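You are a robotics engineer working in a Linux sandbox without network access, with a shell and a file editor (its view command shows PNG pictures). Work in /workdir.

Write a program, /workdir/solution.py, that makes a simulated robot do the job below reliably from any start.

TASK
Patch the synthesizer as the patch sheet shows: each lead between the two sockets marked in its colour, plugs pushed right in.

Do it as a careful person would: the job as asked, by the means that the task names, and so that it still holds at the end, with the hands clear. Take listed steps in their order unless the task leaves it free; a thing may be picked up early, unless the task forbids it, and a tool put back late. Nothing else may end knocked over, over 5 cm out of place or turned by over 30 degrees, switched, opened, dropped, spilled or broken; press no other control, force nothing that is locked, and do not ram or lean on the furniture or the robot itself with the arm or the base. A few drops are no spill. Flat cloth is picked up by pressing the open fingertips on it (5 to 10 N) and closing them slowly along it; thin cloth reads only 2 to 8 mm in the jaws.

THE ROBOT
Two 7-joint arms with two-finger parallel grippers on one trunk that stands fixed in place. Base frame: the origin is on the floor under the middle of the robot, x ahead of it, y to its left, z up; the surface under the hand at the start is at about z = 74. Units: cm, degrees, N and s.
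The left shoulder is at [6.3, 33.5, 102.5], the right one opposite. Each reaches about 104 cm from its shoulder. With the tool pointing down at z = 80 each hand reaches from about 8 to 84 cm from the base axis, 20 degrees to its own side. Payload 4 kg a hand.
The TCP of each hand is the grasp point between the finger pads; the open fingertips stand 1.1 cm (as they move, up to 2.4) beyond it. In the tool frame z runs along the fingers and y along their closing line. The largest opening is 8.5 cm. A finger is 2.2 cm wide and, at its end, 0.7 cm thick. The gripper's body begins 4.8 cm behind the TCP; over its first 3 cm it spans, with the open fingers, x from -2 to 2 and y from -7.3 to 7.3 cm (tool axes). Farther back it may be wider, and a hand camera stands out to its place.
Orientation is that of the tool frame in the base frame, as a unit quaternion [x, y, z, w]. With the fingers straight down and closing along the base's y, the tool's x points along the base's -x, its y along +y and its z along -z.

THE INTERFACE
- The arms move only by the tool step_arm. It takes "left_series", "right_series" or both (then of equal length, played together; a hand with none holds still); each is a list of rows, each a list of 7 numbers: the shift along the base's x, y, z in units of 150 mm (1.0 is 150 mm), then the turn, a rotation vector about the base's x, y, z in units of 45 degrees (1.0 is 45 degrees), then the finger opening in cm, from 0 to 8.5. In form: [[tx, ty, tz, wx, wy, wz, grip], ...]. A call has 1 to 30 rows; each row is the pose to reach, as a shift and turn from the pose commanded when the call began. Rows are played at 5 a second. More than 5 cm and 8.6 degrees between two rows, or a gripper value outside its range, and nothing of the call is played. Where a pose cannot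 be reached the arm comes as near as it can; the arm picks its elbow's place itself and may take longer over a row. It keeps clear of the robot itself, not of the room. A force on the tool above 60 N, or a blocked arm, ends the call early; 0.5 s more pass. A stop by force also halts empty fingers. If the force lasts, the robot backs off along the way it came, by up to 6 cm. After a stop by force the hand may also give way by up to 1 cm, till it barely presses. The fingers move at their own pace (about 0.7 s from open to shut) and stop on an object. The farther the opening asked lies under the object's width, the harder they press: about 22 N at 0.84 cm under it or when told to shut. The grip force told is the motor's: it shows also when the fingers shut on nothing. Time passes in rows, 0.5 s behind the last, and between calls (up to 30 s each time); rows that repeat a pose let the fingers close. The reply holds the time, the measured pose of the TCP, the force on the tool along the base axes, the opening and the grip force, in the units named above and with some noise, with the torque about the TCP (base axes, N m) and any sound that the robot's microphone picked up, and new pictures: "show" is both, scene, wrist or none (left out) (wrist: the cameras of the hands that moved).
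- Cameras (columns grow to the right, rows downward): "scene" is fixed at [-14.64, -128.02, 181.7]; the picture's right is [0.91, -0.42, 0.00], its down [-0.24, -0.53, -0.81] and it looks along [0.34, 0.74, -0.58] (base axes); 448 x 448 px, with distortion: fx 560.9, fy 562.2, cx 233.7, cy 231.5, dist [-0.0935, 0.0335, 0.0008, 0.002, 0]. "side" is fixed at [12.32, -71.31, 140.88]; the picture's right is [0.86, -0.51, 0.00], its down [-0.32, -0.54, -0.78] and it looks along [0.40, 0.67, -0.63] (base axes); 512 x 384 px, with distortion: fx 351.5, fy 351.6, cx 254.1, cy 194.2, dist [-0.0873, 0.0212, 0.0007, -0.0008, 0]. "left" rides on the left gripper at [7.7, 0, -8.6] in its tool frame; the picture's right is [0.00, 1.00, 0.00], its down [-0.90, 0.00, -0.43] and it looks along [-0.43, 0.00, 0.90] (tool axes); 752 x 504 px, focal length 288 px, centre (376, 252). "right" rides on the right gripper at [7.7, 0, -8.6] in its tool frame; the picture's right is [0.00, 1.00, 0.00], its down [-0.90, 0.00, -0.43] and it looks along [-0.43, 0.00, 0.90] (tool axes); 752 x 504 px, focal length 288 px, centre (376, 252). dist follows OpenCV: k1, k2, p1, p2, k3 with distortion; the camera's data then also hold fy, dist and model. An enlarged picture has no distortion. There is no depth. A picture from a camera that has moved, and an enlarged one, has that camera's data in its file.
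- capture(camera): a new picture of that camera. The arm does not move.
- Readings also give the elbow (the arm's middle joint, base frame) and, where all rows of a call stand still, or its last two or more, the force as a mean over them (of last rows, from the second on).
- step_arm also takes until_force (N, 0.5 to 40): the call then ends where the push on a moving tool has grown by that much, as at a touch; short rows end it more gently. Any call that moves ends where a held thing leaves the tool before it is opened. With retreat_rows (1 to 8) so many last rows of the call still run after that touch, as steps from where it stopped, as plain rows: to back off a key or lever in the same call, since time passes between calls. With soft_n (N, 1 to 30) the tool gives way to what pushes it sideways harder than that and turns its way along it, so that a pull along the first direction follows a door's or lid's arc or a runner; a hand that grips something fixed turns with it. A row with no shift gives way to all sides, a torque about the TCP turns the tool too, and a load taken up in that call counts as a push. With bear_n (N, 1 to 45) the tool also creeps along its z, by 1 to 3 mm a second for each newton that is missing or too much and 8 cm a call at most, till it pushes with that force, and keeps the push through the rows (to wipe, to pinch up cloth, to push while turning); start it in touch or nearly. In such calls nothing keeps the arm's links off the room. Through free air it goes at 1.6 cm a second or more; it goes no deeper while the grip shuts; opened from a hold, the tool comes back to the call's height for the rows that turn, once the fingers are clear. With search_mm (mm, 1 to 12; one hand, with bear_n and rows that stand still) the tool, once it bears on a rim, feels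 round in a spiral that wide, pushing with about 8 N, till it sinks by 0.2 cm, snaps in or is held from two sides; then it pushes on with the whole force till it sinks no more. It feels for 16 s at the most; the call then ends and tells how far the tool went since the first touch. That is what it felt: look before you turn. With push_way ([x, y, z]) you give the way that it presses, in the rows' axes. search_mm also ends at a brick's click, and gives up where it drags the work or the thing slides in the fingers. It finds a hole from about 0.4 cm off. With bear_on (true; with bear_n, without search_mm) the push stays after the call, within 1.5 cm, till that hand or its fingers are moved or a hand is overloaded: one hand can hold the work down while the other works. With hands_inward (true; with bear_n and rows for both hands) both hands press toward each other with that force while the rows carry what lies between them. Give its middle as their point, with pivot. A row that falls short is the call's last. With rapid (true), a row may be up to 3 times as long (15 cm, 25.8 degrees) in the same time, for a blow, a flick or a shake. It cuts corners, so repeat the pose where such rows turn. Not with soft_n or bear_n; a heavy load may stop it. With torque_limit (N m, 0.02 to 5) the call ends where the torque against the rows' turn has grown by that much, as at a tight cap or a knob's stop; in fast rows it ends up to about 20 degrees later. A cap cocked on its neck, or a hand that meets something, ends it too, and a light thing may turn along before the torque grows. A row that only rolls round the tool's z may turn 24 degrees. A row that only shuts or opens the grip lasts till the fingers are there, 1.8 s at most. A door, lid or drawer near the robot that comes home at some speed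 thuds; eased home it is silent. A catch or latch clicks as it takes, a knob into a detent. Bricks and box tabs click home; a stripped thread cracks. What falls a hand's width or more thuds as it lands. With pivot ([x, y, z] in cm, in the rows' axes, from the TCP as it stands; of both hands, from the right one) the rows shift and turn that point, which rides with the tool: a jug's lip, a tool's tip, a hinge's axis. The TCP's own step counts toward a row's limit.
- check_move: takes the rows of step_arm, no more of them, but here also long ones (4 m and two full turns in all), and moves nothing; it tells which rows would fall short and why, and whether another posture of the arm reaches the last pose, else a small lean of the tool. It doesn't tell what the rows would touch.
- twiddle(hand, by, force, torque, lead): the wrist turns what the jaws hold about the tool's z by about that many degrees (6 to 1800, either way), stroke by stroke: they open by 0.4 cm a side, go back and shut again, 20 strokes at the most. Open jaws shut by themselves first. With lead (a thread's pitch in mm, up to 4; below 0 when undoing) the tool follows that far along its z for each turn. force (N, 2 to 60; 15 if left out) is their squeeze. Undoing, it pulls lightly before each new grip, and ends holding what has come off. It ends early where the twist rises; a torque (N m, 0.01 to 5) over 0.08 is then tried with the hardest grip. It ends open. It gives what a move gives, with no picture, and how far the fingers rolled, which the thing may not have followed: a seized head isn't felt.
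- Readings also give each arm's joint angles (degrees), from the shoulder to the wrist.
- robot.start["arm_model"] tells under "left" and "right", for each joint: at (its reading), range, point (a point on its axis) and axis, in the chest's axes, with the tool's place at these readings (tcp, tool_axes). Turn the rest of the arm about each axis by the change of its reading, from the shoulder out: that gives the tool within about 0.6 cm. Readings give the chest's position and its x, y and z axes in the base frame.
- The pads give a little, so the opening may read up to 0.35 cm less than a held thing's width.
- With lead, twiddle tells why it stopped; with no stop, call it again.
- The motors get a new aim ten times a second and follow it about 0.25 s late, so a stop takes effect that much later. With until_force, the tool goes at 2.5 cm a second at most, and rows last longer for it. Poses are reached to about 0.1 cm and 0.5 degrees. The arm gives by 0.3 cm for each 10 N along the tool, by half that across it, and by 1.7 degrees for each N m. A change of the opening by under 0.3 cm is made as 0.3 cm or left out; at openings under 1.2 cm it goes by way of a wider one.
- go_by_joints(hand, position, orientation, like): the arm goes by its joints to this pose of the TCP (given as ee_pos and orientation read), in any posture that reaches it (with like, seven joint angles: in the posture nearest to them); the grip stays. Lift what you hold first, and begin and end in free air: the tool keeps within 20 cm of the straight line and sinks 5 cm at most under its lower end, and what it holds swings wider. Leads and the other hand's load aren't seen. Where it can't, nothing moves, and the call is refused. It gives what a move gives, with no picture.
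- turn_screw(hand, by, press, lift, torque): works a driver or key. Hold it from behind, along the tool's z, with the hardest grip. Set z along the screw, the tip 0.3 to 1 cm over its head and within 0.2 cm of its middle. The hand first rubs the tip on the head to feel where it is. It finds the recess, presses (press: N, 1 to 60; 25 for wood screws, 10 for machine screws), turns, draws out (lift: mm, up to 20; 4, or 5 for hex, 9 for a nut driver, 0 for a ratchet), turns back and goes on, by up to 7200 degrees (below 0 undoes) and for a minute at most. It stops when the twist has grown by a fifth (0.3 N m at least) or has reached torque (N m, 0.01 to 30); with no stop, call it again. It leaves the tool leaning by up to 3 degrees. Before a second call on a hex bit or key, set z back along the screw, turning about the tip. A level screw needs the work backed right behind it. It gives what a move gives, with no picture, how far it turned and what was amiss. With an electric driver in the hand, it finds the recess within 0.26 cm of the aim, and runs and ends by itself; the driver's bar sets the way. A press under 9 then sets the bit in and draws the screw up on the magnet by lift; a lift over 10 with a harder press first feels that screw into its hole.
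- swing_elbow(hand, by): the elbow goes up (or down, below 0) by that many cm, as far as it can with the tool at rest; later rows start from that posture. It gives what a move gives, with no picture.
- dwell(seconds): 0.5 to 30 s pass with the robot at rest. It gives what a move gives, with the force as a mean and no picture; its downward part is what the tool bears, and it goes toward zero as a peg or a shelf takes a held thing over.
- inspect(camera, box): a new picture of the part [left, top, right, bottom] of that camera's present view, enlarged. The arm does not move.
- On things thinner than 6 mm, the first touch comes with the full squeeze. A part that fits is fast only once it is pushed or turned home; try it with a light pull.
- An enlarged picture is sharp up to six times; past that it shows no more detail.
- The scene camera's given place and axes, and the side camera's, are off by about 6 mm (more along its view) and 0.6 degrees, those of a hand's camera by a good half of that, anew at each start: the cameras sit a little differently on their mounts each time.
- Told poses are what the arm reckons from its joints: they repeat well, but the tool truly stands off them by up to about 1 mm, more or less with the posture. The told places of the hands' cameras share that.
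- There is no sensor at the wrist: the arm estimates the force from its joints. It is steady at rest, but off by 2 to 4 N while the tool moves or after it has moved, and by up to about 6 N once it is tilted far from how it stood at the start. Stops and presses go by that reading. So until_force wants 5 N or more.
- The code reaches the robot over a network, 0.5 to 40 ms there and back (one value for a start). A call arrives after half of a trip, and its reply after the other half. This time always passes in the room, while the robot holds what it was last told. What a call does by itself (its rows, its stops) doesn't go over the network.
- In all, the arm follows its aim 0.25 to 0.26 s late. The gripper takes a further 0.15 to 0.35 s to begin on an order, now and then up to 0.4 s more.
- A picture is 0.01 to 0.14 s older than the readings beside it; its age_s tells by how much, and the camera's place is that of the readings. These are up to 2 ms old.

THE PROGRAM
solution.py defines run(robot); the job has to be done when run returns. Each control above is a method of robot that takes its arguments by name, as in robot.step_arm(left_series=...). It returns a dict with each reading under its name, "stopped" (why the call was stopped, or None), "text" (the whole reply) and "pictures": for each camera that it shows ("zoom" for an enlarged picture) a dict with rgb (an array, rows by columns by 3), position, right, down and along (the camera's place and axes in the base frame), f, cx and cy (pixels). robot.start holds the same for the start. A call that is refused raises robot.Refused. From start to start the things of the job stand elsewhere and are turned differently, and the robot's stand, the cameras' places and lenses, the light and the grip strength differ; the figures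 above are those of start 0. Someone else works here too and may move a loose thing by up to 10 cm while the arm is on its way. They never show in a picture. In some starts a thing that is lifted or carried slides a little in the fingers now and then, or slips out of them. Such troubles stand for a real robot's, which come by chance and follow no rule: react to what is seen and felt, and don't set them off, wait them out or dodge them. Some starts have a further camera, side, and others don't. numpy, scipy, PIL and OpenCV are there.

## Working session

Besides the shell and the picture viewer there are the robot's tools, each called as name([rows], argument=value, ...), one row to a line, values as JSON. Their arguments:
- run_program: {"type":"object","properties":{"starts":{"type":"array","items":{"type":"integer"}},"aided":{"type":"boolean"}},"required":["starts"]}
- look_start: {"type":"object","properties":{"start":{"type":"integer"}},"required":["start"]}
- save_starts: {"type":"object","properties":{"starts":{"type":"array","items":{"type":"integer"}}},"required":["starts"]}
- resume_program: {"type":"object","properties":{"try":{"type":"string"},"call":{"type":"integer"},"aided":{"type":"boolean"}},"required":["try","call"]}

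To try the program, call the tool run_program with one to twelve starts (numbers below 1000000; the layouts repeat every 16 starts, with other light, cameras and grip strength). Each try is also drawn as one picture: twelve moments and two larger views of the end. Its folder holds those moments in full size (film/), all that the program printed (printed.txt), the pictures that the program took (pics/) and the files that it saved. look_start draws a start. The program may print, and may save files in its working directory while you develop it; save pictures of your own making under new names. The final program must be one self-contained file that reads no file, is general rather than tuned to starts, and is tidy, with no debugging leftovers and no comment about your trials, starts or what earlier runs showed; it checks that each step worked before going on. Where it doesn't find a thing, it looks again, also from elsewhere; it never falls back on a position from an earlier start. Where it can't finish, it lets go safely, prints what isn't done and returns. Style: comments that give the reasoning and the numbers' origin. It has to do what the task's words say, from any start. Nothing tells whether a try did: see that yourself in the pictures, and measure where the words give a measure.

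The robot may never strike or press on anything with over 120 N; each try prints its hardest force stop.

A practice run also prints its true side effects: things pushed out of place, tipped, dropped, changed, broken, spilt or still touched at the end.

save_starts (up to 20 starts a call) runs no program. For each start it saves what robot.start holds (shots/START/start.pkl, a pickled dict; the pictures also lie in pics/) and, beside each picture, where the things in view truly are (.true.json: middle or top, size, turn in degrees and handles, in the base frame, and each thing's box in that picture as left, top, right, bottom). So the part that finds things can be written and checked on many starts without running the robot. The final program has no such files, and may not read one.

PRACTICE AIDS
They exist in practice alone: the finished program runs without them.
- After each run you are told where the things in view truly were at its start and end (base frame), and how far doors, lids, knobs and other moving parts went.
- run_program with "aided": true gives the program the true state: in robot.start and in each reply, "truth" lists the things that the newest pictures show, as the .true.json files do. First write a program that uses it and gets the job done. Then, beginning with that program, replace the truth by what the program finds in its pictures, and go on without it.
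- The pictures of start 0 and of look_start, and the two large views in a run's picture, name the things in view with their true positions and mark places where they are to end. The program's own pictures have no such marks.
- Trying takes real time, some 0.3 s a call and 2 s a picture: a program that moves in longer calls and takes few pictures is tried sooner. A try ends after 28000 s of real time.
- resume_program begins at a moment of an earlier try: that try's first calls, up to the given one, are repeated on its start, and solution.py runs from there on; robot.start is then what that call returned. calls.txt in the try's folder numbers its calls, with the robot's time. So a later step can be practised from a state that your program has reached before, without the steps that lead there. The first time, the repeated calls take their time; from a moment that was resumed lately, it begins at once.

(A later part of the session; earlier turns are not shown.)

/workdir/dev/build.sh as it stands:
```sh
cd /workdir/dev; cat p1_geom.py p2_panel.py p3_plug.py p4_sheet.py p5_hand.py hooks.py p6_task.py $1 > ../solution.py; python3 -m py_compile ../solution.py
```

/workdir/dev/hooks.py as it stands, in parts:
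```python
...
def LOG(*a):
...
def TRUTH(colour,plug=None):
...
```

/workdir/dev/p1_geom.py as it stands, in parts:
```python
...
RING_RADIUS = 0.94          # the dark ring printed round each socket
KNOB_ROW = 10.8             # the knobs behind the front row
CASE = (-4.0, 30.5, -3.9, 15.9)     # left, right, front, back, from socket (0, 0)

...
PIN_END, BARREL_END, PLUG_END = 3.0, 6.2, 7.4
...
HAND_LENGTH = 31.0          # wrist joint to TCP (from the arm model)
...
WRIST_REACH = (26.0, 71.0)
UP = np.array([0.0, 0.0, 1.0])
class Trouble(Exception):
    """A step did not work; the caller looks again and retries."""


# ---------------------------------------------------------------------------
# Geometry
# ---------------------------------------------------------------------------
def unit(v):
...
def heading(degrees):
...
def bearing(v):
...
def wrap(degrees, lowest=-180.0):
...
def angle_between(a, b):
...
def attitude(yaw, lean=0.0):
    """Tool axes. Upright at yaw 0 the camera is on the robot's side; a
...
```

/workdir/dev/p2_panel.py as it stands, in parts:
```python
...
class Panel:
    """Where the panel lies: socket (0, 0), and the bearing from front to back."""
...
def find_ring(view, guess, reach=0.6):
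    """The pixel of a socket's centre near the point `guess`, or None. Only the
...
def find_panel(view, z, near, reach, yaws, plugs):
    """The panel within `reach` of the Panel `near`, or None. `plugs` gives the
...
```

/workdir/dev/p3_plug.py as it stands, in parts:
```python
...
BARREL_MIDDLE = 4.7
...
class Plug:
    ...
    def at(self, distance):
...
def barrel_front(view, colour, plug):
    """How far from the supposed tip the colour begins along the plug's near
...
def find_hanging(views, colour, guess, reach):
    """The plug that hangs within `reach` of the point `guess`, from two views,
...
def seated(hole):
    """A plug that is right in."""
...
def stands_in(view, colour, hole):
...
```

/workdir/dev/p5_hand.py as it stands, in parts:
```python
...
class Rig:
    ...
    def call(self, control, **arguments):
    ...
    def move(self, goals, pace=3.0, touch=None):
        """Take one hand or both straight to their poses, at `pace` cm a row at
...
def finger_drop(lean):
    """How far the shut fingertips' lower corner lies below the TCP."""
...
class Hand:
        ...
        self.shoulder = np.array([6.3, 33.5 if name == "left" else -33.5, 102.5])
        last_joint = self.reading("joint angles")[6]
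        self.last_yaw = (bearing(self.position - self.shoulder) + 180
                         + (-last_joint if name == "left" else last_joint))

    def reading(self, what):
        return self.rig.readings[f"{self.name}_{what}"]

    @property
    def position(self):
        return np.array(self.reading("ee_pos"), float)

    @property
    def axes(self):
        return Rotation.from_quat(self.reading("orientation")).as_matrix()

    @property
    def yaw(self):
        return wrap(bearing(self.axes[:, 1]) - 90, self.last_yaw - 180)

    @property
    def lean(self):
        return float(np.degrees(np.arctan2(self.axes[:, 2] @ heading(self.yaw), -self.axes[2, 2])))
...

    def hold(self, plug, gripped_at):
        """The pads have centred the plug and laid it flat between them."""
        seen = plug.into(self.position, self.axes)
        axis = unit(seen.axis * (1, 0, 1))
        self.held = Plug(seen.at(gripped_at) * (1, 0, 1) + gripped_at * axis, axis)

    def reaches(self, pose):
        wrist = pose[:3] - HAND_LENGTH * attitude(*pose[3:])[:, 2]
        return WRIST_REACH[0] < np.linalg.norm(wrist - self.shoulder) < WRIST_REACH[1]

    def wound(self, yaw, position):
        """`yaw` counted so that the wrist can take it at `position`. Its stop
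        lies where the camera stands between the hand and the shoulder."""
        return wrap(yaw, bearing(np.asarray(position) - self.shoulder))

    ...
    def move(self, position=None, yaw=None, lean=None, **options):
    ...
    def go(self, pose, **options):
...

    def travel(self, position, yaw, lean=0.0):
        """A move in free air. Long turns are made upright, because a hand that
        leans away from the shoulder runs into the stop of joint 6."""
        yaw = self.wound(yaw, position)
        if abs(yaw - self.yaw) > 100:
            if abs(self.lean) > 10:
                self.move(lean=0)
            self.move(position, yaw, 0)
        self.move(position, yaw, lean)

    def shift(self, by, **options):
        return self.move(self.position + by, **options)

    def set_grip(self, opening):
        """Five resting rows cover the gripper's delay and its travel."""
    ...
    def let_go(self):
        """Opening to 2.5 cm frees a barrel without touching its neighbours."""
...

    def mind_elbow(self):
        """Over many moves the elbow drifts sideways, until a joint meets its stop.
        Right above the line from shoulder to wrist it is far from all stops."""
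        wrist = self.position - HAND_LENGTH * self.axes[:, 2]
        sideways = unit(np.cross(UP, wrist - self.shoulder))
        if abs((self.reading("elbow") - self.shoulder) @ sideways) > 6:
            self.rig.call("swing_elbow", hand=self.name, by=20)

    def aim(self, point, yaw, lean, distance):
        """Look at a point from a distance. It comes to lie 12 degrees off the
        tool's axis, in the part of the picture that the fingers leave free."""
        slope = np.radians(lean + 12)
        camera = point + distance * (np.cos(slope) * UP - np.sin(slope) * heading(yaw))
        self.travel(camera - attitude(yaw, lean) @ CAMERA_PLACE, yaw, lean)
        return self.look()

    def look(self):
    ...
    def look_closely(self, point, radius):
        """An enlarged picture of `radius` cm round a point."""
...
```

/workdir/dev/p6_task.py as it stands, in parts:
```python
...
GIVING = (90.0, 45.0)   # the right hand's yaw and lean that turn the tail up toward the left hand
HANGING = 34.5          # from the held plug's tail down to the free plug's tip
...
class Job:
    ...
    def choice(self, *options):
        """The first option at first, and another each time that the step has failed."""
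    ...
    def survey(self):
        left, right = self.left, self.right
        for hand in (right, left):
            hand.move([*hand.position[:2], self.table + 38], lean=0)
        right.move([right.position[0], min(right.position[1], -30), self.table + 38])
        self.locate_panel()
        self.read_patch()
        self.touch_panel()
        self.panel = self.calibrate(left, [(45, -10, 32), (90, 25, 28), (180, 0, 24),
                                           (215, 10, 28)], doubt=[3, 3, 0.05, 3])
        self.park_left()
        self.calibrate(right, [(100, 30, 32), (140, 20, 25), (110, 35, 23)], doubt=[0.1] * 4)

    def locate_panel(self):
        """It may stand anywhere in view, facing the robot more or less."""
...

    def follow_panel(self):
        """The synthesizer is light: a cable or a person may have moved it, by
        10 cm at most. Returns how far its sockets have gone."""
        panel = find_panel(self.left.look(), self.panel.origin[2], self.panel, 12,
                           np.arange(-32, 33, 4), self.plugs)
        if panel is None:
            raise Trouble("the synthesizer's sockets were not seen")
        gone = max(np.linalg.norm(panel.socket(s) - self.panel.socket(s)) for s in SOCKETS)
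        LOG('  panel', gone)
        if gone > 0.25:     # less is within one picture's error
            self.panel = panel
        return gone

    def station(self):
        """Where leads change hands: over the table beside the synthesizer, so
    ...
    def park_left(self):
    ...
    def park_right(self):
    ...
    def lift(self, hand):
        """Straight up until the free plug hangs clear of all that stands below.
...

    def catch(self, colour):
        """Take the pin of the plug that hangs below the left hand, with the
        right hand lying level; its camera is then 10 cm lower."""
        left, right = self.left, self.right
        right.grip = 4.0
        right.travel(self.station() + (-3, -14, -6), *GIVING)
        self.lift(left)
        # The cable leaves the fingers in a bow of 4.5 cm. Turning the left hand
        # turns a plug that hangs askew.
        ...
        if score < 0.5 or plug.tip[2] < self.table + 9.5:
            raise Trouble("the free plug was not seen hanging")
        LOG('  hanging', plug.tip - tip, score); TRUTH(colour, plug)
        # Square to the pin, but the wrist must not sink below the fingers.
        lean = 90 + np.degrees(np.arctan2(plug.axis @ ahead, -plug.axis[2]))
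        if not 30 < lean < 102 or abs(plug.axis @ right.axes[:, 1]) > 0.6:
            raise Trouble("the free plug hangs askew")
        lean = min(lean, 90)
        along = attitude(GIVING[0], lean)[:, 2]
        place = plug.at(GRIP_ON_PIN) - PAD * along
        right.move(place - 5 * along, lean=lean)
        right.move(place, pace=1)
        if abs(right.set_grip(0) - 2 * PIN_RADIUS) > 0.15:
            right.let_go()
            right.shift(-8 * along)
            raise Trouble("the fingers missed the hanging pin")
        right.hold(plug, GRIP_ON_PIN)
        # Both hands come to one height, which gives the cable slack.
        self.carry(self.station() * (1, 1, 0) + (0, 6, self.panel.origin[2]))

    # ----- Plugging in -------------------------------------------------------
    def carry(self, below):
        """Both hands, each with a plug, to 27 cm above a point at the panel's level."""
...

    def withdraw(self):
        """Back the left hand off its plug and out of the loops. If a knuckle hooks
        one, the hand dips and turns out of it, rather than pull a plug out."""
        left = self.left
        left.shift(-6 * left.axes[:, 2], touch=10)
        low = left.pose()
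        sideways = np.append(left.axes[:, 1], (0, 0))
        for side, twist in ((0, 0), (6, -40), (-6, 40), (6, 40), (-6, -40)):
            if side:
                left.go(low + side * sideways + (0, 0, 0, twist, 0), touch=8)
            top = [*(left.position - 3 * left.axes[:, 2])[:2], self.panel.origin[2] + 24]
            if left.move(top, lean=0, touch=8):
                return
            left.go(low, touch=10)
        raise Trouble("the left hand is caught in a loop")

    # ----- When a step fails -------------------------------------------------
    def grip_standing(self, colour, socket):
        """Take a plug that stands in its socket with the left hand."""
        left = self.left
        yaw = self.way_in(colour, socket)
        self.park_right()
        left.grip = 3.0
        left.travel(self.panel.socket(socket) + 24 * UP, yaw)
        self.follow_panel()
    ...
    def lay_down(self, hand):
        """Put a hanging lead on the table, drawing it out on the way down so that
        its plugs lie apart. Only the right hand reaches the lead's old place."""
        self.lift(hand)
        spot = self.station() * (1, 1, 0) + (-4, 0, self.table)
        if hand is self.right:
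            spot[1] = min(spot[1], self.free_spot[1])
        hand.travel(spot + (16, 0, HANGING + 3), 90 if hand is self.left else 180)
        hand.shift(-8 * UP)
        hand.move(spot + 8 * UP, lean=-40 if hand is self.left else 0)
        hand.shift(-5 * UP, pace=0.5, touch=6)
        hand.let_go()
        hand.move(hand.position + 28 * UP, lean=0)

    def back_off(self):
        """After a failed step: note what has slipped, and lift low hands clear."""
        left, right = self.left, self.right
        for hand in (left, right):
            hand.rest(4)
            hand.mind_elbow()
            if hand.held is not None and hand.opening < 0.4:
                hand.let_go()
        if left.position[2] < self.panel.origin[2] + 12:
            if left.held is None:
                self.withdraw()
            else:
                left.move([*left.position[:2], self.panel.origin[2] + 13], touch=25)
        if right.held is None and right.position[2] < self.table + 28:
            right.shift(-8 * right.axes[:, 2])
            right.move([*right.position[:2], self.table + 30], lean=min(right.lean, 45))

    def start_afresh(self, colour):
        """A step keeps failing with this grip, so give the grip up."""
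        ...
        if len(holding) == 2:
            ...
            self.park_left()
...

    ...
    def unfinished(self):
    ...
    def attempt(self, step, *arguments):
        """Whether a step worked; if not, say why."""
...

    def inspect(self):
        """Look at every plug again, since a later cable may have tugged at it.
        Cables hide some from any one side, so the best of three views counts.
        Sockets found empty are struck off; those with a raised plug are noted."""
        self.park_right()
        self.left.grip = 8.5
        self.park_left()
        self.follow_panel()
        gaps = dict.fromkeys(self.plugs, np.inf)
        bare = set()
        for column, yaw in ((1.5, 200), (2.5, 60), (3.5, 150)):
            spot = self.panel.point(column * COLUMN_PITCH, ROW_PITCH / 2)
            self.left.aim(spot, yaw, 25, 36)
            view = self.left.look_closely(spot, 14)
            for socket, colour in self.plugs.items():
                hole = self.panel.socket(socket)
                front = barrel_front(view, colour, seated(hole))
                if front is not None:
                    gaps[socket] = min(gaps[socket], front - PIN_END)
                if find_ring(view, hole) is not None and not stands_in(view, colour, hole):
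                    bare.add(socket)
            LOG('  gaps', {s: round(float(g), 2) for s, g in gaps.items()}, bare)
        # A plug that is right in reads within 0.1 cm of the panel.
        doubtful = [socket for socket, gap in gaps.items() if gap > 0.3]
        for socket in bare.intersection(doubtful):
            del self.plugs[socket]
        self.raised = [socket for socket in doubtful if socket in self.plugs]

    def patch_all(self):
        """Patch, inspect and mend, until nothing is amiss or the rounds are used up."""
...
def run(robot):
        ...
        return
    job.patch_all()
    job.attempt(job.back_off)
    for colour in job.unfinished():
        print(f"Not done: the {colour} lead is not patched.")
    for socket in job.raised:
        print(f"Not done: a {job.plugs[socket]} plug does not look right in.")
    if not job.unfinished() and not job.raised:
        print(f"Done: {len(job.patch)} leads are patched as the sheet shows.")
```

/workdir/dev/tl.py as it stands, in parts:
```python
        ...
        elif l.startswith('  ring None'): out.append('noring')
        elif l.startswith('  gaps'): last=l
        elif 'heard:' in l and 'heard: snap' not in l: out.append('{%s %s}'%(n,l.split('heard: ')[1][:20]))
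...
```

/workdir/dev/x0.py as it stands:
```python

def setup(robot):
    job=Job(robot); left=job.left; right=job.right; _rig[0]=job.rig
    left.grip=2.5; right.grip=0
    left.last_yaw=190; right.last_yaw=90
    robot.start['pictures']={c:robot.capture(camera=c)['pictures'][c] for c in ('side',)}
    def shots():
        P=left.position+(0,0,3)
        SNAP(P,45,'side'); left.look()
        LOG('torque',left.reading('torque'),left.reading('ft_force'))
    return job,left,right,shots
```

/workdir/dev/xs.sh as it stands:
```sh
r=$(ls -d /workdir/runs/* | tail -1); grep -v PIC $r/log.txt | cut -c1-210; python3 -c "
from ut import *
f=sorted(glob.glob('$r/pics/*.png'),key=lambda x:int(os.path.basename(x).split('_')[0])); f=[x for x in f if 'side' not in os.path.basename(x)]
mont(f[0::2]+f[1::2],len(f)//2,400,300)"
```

```bash
cd /workdir/dev; python3 - <<'EOF'
s=open('p1_geom.py').read()
s=s.replace('''KNOB_ROW = 10.8             # the knobs behind the front row
''','''KNOB_ROW, KNOB_HEIGHT = 10.8, 1.8   # the knobs: behind the front row, above the panel
''')
s=s.replace('''    """A step did not work; the caller looks again and retries."""
''','''    """A step did not work; the caller looks again and retries."""


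class Stuck(Exception):
    """Any further move could do harm, so the job ends here."""
''')
open('p1_geom.py','w').write(s)

s=open('p5_hand.py').read()
old=s[s.index('    def reaches(self, pose):'):s.index('    def wound(')]
new='''    def within_reach(self, pose):
        """The pose, drawn toward or away from the shoulder as far as the elbow needs."""
        arm = pose[:3] - HAND_LENGTH * attitude(*pose[3:])[:, 2] - self.shoulder
        length = np.linalg.norm(arm)
        return pose + np.append(arm * (np.clip(length, *WRIST_REACH) / length - 1), (0, 0))

    def reaches(self, pose):
        return np.allclose(self.within_reach(pose), pose)

'''
s=s.replace(old,new)
old=s[s.index('    def travel('):s.index('    def shift(')]
new='''    def travel(self, position, yaw, lean=0.0):
        """A move in free air, as near to the place as the arm reaches. Long turns
        are made upright, because a hand that leans away from the shoulder runs
        into the stop of joint 6."""
        yaw = self.wound(yaw, position)
        poses = [self.pose(position, yaw, lean)]
        if abs(yaw - self.yaw) > 100:
            poses = [self.pose(lean=0), self.pose(position, yaw, 0)] + poses
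        for pose in poses:
            pose = self.within_reach(pose)
            if abs(pose - self.pose()).max() > 0.5:
                self.go(pose)

'''
s=s.replace(old,new)
old=s[s.index('    def mind_elbow('):s.index('    def aim(')]
new='''    def mind_elbow(self):
        """Over many moves the elbow drifts sideways, until a joint meets its stop.
        Right above the line from shoulder to wrist it is far from all stops.
        While the wrist is nearly straight a swing would flip it, so it waits."""
        wrist = self.position - HAND_LENGTH * self.axes[:, 2]
        sideways = unit(np.cross(UP, wrist - self.shoulder))
        drift = abs((self.reading("elbow") - self.shoulder) @ sideways)
        if drift > 6 and abs(self.reading("joint angles")[5]) > 30:
            self.rig.call("swing_elbow", hand=self.name, by=20)

'''
s=s.replace(old,new)
s=s.replace('''    def hold(self, plug, gripped_at):''','''    @property
    def lowest(self):
        """The height of the fingertips, or of the held plug's tip if that is lower."""
        fingers = self.position[2] - finger_drop(self.lean)
        return fingers if self.held is None else min(fingers, self.plug.tip[2])

    def hold(self, plug, gripped_at):''')
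open('p5_hand.py','w').write(s)

s=open('p6_task.py').read()
old=s[s.index("        for hand in (right, left):\n            hand.move([*hand.position[:2], self.table + 38]"):s.index("        self.locate_panel()")]
new='''        for hand in (right, left):
            hand.travel(np.append(hand.position[:2], self.table + 38), hand.yaw)
        right.travel(np.array([44, -35, self.table + 38]), right.yaw)
'''
s=s.replace(old,new)

old=s[s.index("    def follow_panel(self):"):s.index("        gone = max(")]
new='''    def follow_panel(self):
        """The synthesizer is light: a cable or a person may have moved it, by
        10 cm at most. Returns how far its sockets have gone."""
        for hand in (self.left, self.right):
            panel = find_panel(hand.look(), self.panel.origin[2], self.panel, 12,
                               np.arange(-32, 33, 4), self.plugs)
            if panel is not None:
                break
        else:
            raise Trouble("the synthesizer's sockets were not seen")
'''
s=s.replace(old,new)

old=s[s.index("    def catch(self, colour):"):s.index("        along = attitude(GIVING[0], lean)[:, 2]")]
new='''    def sight_hanging(self, colour, yaw):
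        """Turn the left hand to a yaw and find the plug that hangs below it."""
        left, right = self.left, self.right
        # The cable leaves the fingers in a bow of 4.5 cm. Kinks shorten it.
        left.travel(self.station() + (-1, 5.5, 7) - 4.5 * heading(yaw), yaw, -25)
        middle = (left.plug.at(PLUG_END) + 4.5 * heading(yaw)
                  + (BARREL_MIDDLE - HANGING + self.choice(1, 7, 4)) * UP)
        before = middle - 13 * heading(GIVING[0])
        if right.lean < 60:     # the wrist stays high until the hand is nearly there
            right.move(before + 10 * UP, lean=60)
        views = []
        for side in (-4, 4):
            right.move(before + (side, 0, 0), lean=90)
            views.append(right.look_closely(middle, 11))
        plug, score = find_hanging(views, colour, middle, 11)
        if score < 0.5 or plug.tip[2] < self.table + 9.5:
            raise Trouble("the free plug was not seen hanging")
        LOG('  hanging', plug.middle() - middle, round(angle_between(plug.axis, -UP)), round(bearing(plug.axis)), score); TRUTH(colour, plug)
        return plug

    def catch(self, colour):
        """Take the pin of the plug that hangs below the left hand, with the
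        right hand lying level; its camera is then 10 cm lower."""
        left, right = self.left, self.right
        right.grip = 8.5
        right.travel(self.station() + (-3, -14, -6), *GIVING)
        self.lift(left)
        ahead, yaw = heading(GIVING[0]), 160
        for _ in range(3):
            plug = self.sight_hanging(colour, yaw)
            # The hand must be square to the pin, yet its wrist cannot sink below
            # its fingers. The pads set a plug straight that leans sideways.
            lean = 90 + np.degrees(np.arctan2(plug.axis @ ahead, -plug.axis[2]))
            sideways = abs(plug.axis @ right.axes[:, 1])
            if lean < 102 and sideways < 0.45:
                break
            # The plug turns with the left hand, which reaches here from 50 to 215.
            turned = np.clip(wrap(yaw + bearing(-ahead) - bearing(plug.axis), -48), 50, 215)
            if abs(turned - yaw) < 15:
                break
            yaw = turned
        if not 15 < lean < 112 or sideways > 0.8:
            raise Trouble("the free plug hangs askew")
        lean = np.clip(lean, 30, 90)
        right.grip = 4.0 + 2 * sideways
'''
s=s.replace(old,new)

old=s[s.index("    def withdraw(self):"):s.index("    # ----- When a step fails")]
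new='''    def withdraw(self):
        """Take the left hand up and out of the loops. A tall loop can catch on
        the palm or a knuckle. Then the hand comes down until it just clears the
        knobs, and steps aside so that the slack loop springs off."""
        left = self.left
        level = self.panel.origin[2]
        low = left.pose()
        low[2] += max(0, level + KNOB_HEIGHT + 0.4 - left.lowest)
        # With a plug in the hand the cable may allow no more than 13 cm.
        height = level + (24 if left.held is None else 13)
        if left.held is None:
            left.shift(-5 * left.axes[:, 2], touch=8)
        for step, way, twist in ((0, 0, 0), (5, 0, 0), (5, 180, 0), (5, 90, 40), (5, -90, -40),
                                 (8, 45, -40), (8, -45, 40), (8, 135, 40), (8, -135, -40)):
            if step:
                LOG('  unhook', step, way, twist)
                left.go(low, touch=10)
                left.go(low + np.append(step * heading(low[3] + way), (twist, 0)), pace=0.5, touch=8)
            if left.move([*left.position[:2], height], touch=8):
                return
            left.move([*left.position[:2], low[2]], touch=10)
        raise Stuck("the left hand is caught in a loop")

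'''
s=s.replace(old,new)

old=s[s.index("        hand.travel(spot + (16, 0, HANGING + 3)"):s.index("    def back_off")]
new='''        hand.travel(spot + (12, 0, HANGING + 3), 150)
        hand.shift(-8 * UP)
        hand.move(spot + (3 + hand.position[2] - hand.lowest) * UP)
        hand.shift(-2.5 * UP, pace=0.5, touch=6)
        hand.let_go()
        hand.shift(28 * UP)

'''
s=s.replace(old,new)

old=s[s.index("        if left.position[2] < self.panel.origin[2] + 12:"):s.index("    def start_afresh")]
new='''        level = self.panel.origin[2]
        if left.held is not None and left.lowest < level:   # its pin may stick in a socket
            left.shift((level + 1 - left.lowest) * UP, pace=0.5, touch=25)
        if left.position[2] < level + 12:
            self.withdraw()
        if right.held is None and right.position[2] < self.table + 28:
            right.shift(-8 * right.axes[:, 2])
            right.travel(np.append(right.position[:2], self.table + 30), right.yaw, min(right.lean, 45))

'''
s=s.replace(old,new)
s=s.replace('''            self.carry(self.station() * (1, 1, 0) + (0, 6, self.panel.origin[2]))
            self.left.let_go()
            self.left.shift(-8 * self.left.axes[:, 2])
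''','''            # High enough that the freed plug swings clear of the table.
            self.right.travel(self.station(), *GIVING)
            self.left.travel(self.station() + (0, 14, -8), 110, -10)
            self.left.let_go()
            self.left.shift(-8 * self.left.axes[:, 2])
''')
s=s.replace('''            # High enough that the freed plug swings clear of the table.
            self.right.travel(self.station(), *GIVING)
            self.left.travel(self.station() + (0, 14, -8), 110, -10)
''','''            # The right hand goes so high that the freed plug swings clear of the table.
            self.rig.move({self.right: self.right.pose(self.station(), *GIVING),
                           self.left: self.left.pose(self.station() + (0, 15, -10), 180, -5)})
''')

old=s[s.index("    def inspect(self):"):s.index("    def patch_all(self):")]
new='''    def inspect(self):
        """Look at every plug again, since a later cable may have tugged at it.
        Cables hide some from any one side, so the hand goes round until it has
        seen each barrel meet the panel. Sockets found empty are struck off."""
        self.park_right()
        self.left.grip = 8.5
        self.park_left()
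        self.follow_panel()
        doubtful, bare = set(self.plugs), set()
        for yaw in (150, 60, 200, 105, 30, 175):
            if not doubtful:
                break
            spot = np.mean([self.panel.socket(socket) for socket in doubtful], 0)
            self.left.aim(spot, yaw, 25, 36)
            view = self.left.look_closely(spot, 14)
            for socket in sorted(doubtful):
                colour, hole = self.plugs[socket], self.panel.socket(socket)
                front = barrel_front(view, colour, seated(hole))
                # A plug that is right in reads within 0.1 cm of the panel.
                if front is not None and abs(front - PIN_END) < 0.25:
                    doubtful.remove(socket)
                elif find_ring(view, hole) is not None and not stands_in(view, colour, hole):
                    bare.add(socket)
            LOG('  gaps', yaw, doubtful, bare)
        for socket in doubtful & bare:
            del self.plugs[socket]
        self.raised = sorted(doubtful - bare)

'''
s=s.replace(old,new)
old=s[s.index("    job.patch_all()\n"):s.index("    for colour in job.unfinished():\n        print")]
new='''    try:
        job.patch_all()
        job.attempt(job.back_off)
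    except Stuck as reason:
        print(f"Not done: {reason}.")
        for hand in (job.left, job.right):
            job.attempt(hand.let_go)
'''
s=s.replace(old,new)
open('p6_task.py','w').write(s)

s=open('tl.py').read()
s=s.replace("elif l.startswith('  gaps'): last=l","elif l.startswith('  gaps'): out.append('g%d'%l.split('}')[0].count('(') if 'set() set()' not in l else 'ok')\n        elif l.startswith('  unhook'): out.append('UNHOOK'+l.split()[2])\n        elif l.startswith('  hanging') and int(l.split()[-3])>20: out.append('askew%s@%s'%tuple(l.split()[-3:-1]))")
open('tl.py','w').write(s)
EOF
cat > x1.py <<'EOF'

def run(robot):
    job,left,right,shots=setup(robot)
    job.panel=Panel([30.8,35.8,79.2],-14)
    job.withdraw(); shots()
EOF
sh build.sh "x0.py x1.py"
```

```text
(no output)
```

resume_program(try="015_start24", call=338)

```text
start 24: the program ran to its end; ended at 821 s after 9 calls; force stops 0; side effects: blue lead a is still touched; blue lead is still touched; picture: runs/019_start24/film.png
truly, at the start (base frame, cm): red patch lead middle [54.0, -32.2, 74.3]; red plug middle [43.0, -29.8, 74.7], turned -117.0 degrees; red plug middle [44.5, -26.1, 74.7], turned 68.0 degrees; yellow patch lead middle [43.7, -10.0, 74.3]; yellow plug middle [32.6, -12.0, 74.7], turned -90.0 degrees; yellow plug middle [32.6, -8.0, 74.7], turned 90.0 degrees; green patch lead middle [40.5, 4.2, 74.3]; green plug middle [31.8, -3.1, 74.7], turned -58.0 degrees; green plug middle [29.8, 0.2, 74.7], turned 122.0 degrees; blue patch lead middle [40.4, -32.3, 74.3]; blue plug middle [31.2, -38.8, 74.7], turned -65.0 degrees; blue plug middle [29.5, -35.2, 74.7], turned 116.0 degrees; purple patch lead middle [44.4, -17.8, 74.3]; purple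 plug middle [33.3, -19.3, 74.7], turned -93.0 degrees; purple plug middle [33.4, -15.4, 74.7], turned 88.0 degrees; synthesizer amp knob middle [48.5, 12.9, 80.1], turned to 135.0 degrees (shut 0.0, open 270.0)
truly, at the end (base frame, cm): red patch lead middle [36.7, 25.9, 88.1]; red plug middle [40.8, 16.5, 79.9], turned -39.0 degrees; red plug middle [30.8, 35.8, 79.9], turned -168.0 degrees; yellow patch lead middle [30.7, 27.9, 83.2]; yellow plug middle [32.0, 30.7, 79.9], turned -174.0 degrees; yellow plug middle [38.3, 26.7, 79.9], turned -3.0 degrees; green patch lead middle [38.6, 26.5, 87.1]; green plug middle [39.6, 21.6, 79.9], turned -45.0 degrees; green plug middle [33.3, 25.5, 79.9], turned -157.0 degrees; blue patch lead middle [31.5, 18.2, 95.6]; blue plug middle [30.7, 7.9, 96.0], turned -18.0 degrees; blue plug middle [34.5, 20.4, 79.9], turned -164.0 degrees; purple patch lead middle [44.4, -17.8, 74.3]; purple plug middle [33.3, -19.3, 74.7], turned -93.0 degrees; purple plug middle [33.4, -15.3, 74.7], turned 87.0 degrees; synthesizer amp knob middle [47.5, 12.6, 80.0], turned to 135.0 degrees (shut 0.0, open 270.0)
truly, parts that move: synthesizer amp knob turns from 0 (shut) to 270 (open) degrees: 135 at the start, 135 to 135 on the way, 135 at the end
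```

```bash
cd /workdir/dev; sh xs.sh
```

```text
#1 t=806 step_ l shift>glide p=[35.51 20.69 85.98] y=-170 l=11 F=[1.0, -0.9, -2.8] w=2.55 g=0.4 q=36 25 25 118 -18 51 -10 stopped in row 3 (left hand): force
#2 t=807 step_ l withdraw>glide p=[35.46 20.68 86.35] y=-170 l=11 F=[-0.4, -1.8, -5.9] w=2.55 g=0.1 q=36 25 25 117 -18 52 -10 stopped in row 2 (left hand): force
#3 t=808 step_ l withdraw>glide p=[35.52 20.79 84.18] y=-170 l=10 F=[0.2, 0.8, 1.1] w=2.55 g=0.0 q=35 27 23 119 -20 47 -8 
  unhook 5 0 0
#4 t=809 step_ l withdraw>glide p=[34.82 20.36 83.96] y=-170 l=10 F=[0.1, 1.9, 0.3] w=2.55 g=0.0 q=36 27 23 120 -20 46 -8 
#5 t=813 step_ l withdraw>glide p=[29.97 19.56 83.92] y=-170 l=11 F=[1.4, -0.9, 1.3] w=2.55 g=0.0 q=40 23 22 127 -20 43 -12 
#6 t=821 step_ l withdraw>glide p=[ 29.98  19.53 103.21] y=-170 l=11 F=[1.5, -0.3, 2.6] w=2.55 g=0.0 q=45 3 24 107 -7 79 -29 
torque [0.02, 0.07, 0.07] [1.5, -0.3, 2.6]
```

```bash
cd /workdir/dev; python3 - <<'EOF'
s=open('p6_task.py').read()
old=s[s.index("        if left.held is None:\n            left.shift(-5 * left.axes[:, 2], touch=8)"):s.index('        raise Stuck("the left hand is caught in a loop")')]
new='''        for step, way, twist in ((0, 0, 0), (5, 0, 0), (5, 180, 0), (5, 90, 40), (5, -90, -40),
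                                 (8, 45, -40), (8, -45, 40), (8, 135, 40), (8, -135, -40)):
            if step:
                LOG('  unhook', step, way, twist)
                left.move([*left.position[:2], low[2]], touch=10)
                left.go(low, touch=10)
                left.go(low + np.append(step * heading(low[3] + way), (twist, 0)), pace=0.5, touch=8)
            if (left.shift(-5 * left.axes[:, 2], touch=8)
                    and left.move([*left.position[:2], height], touch=8)):
                return
'''
s=s.replace(old,new)
open('p6_task.py','w').write(s)
EOF
sh build.sh; python3 -m pyflakes ../solution.py 2>&1 | head
```

```text
python3.13: No module named pyflakes
```

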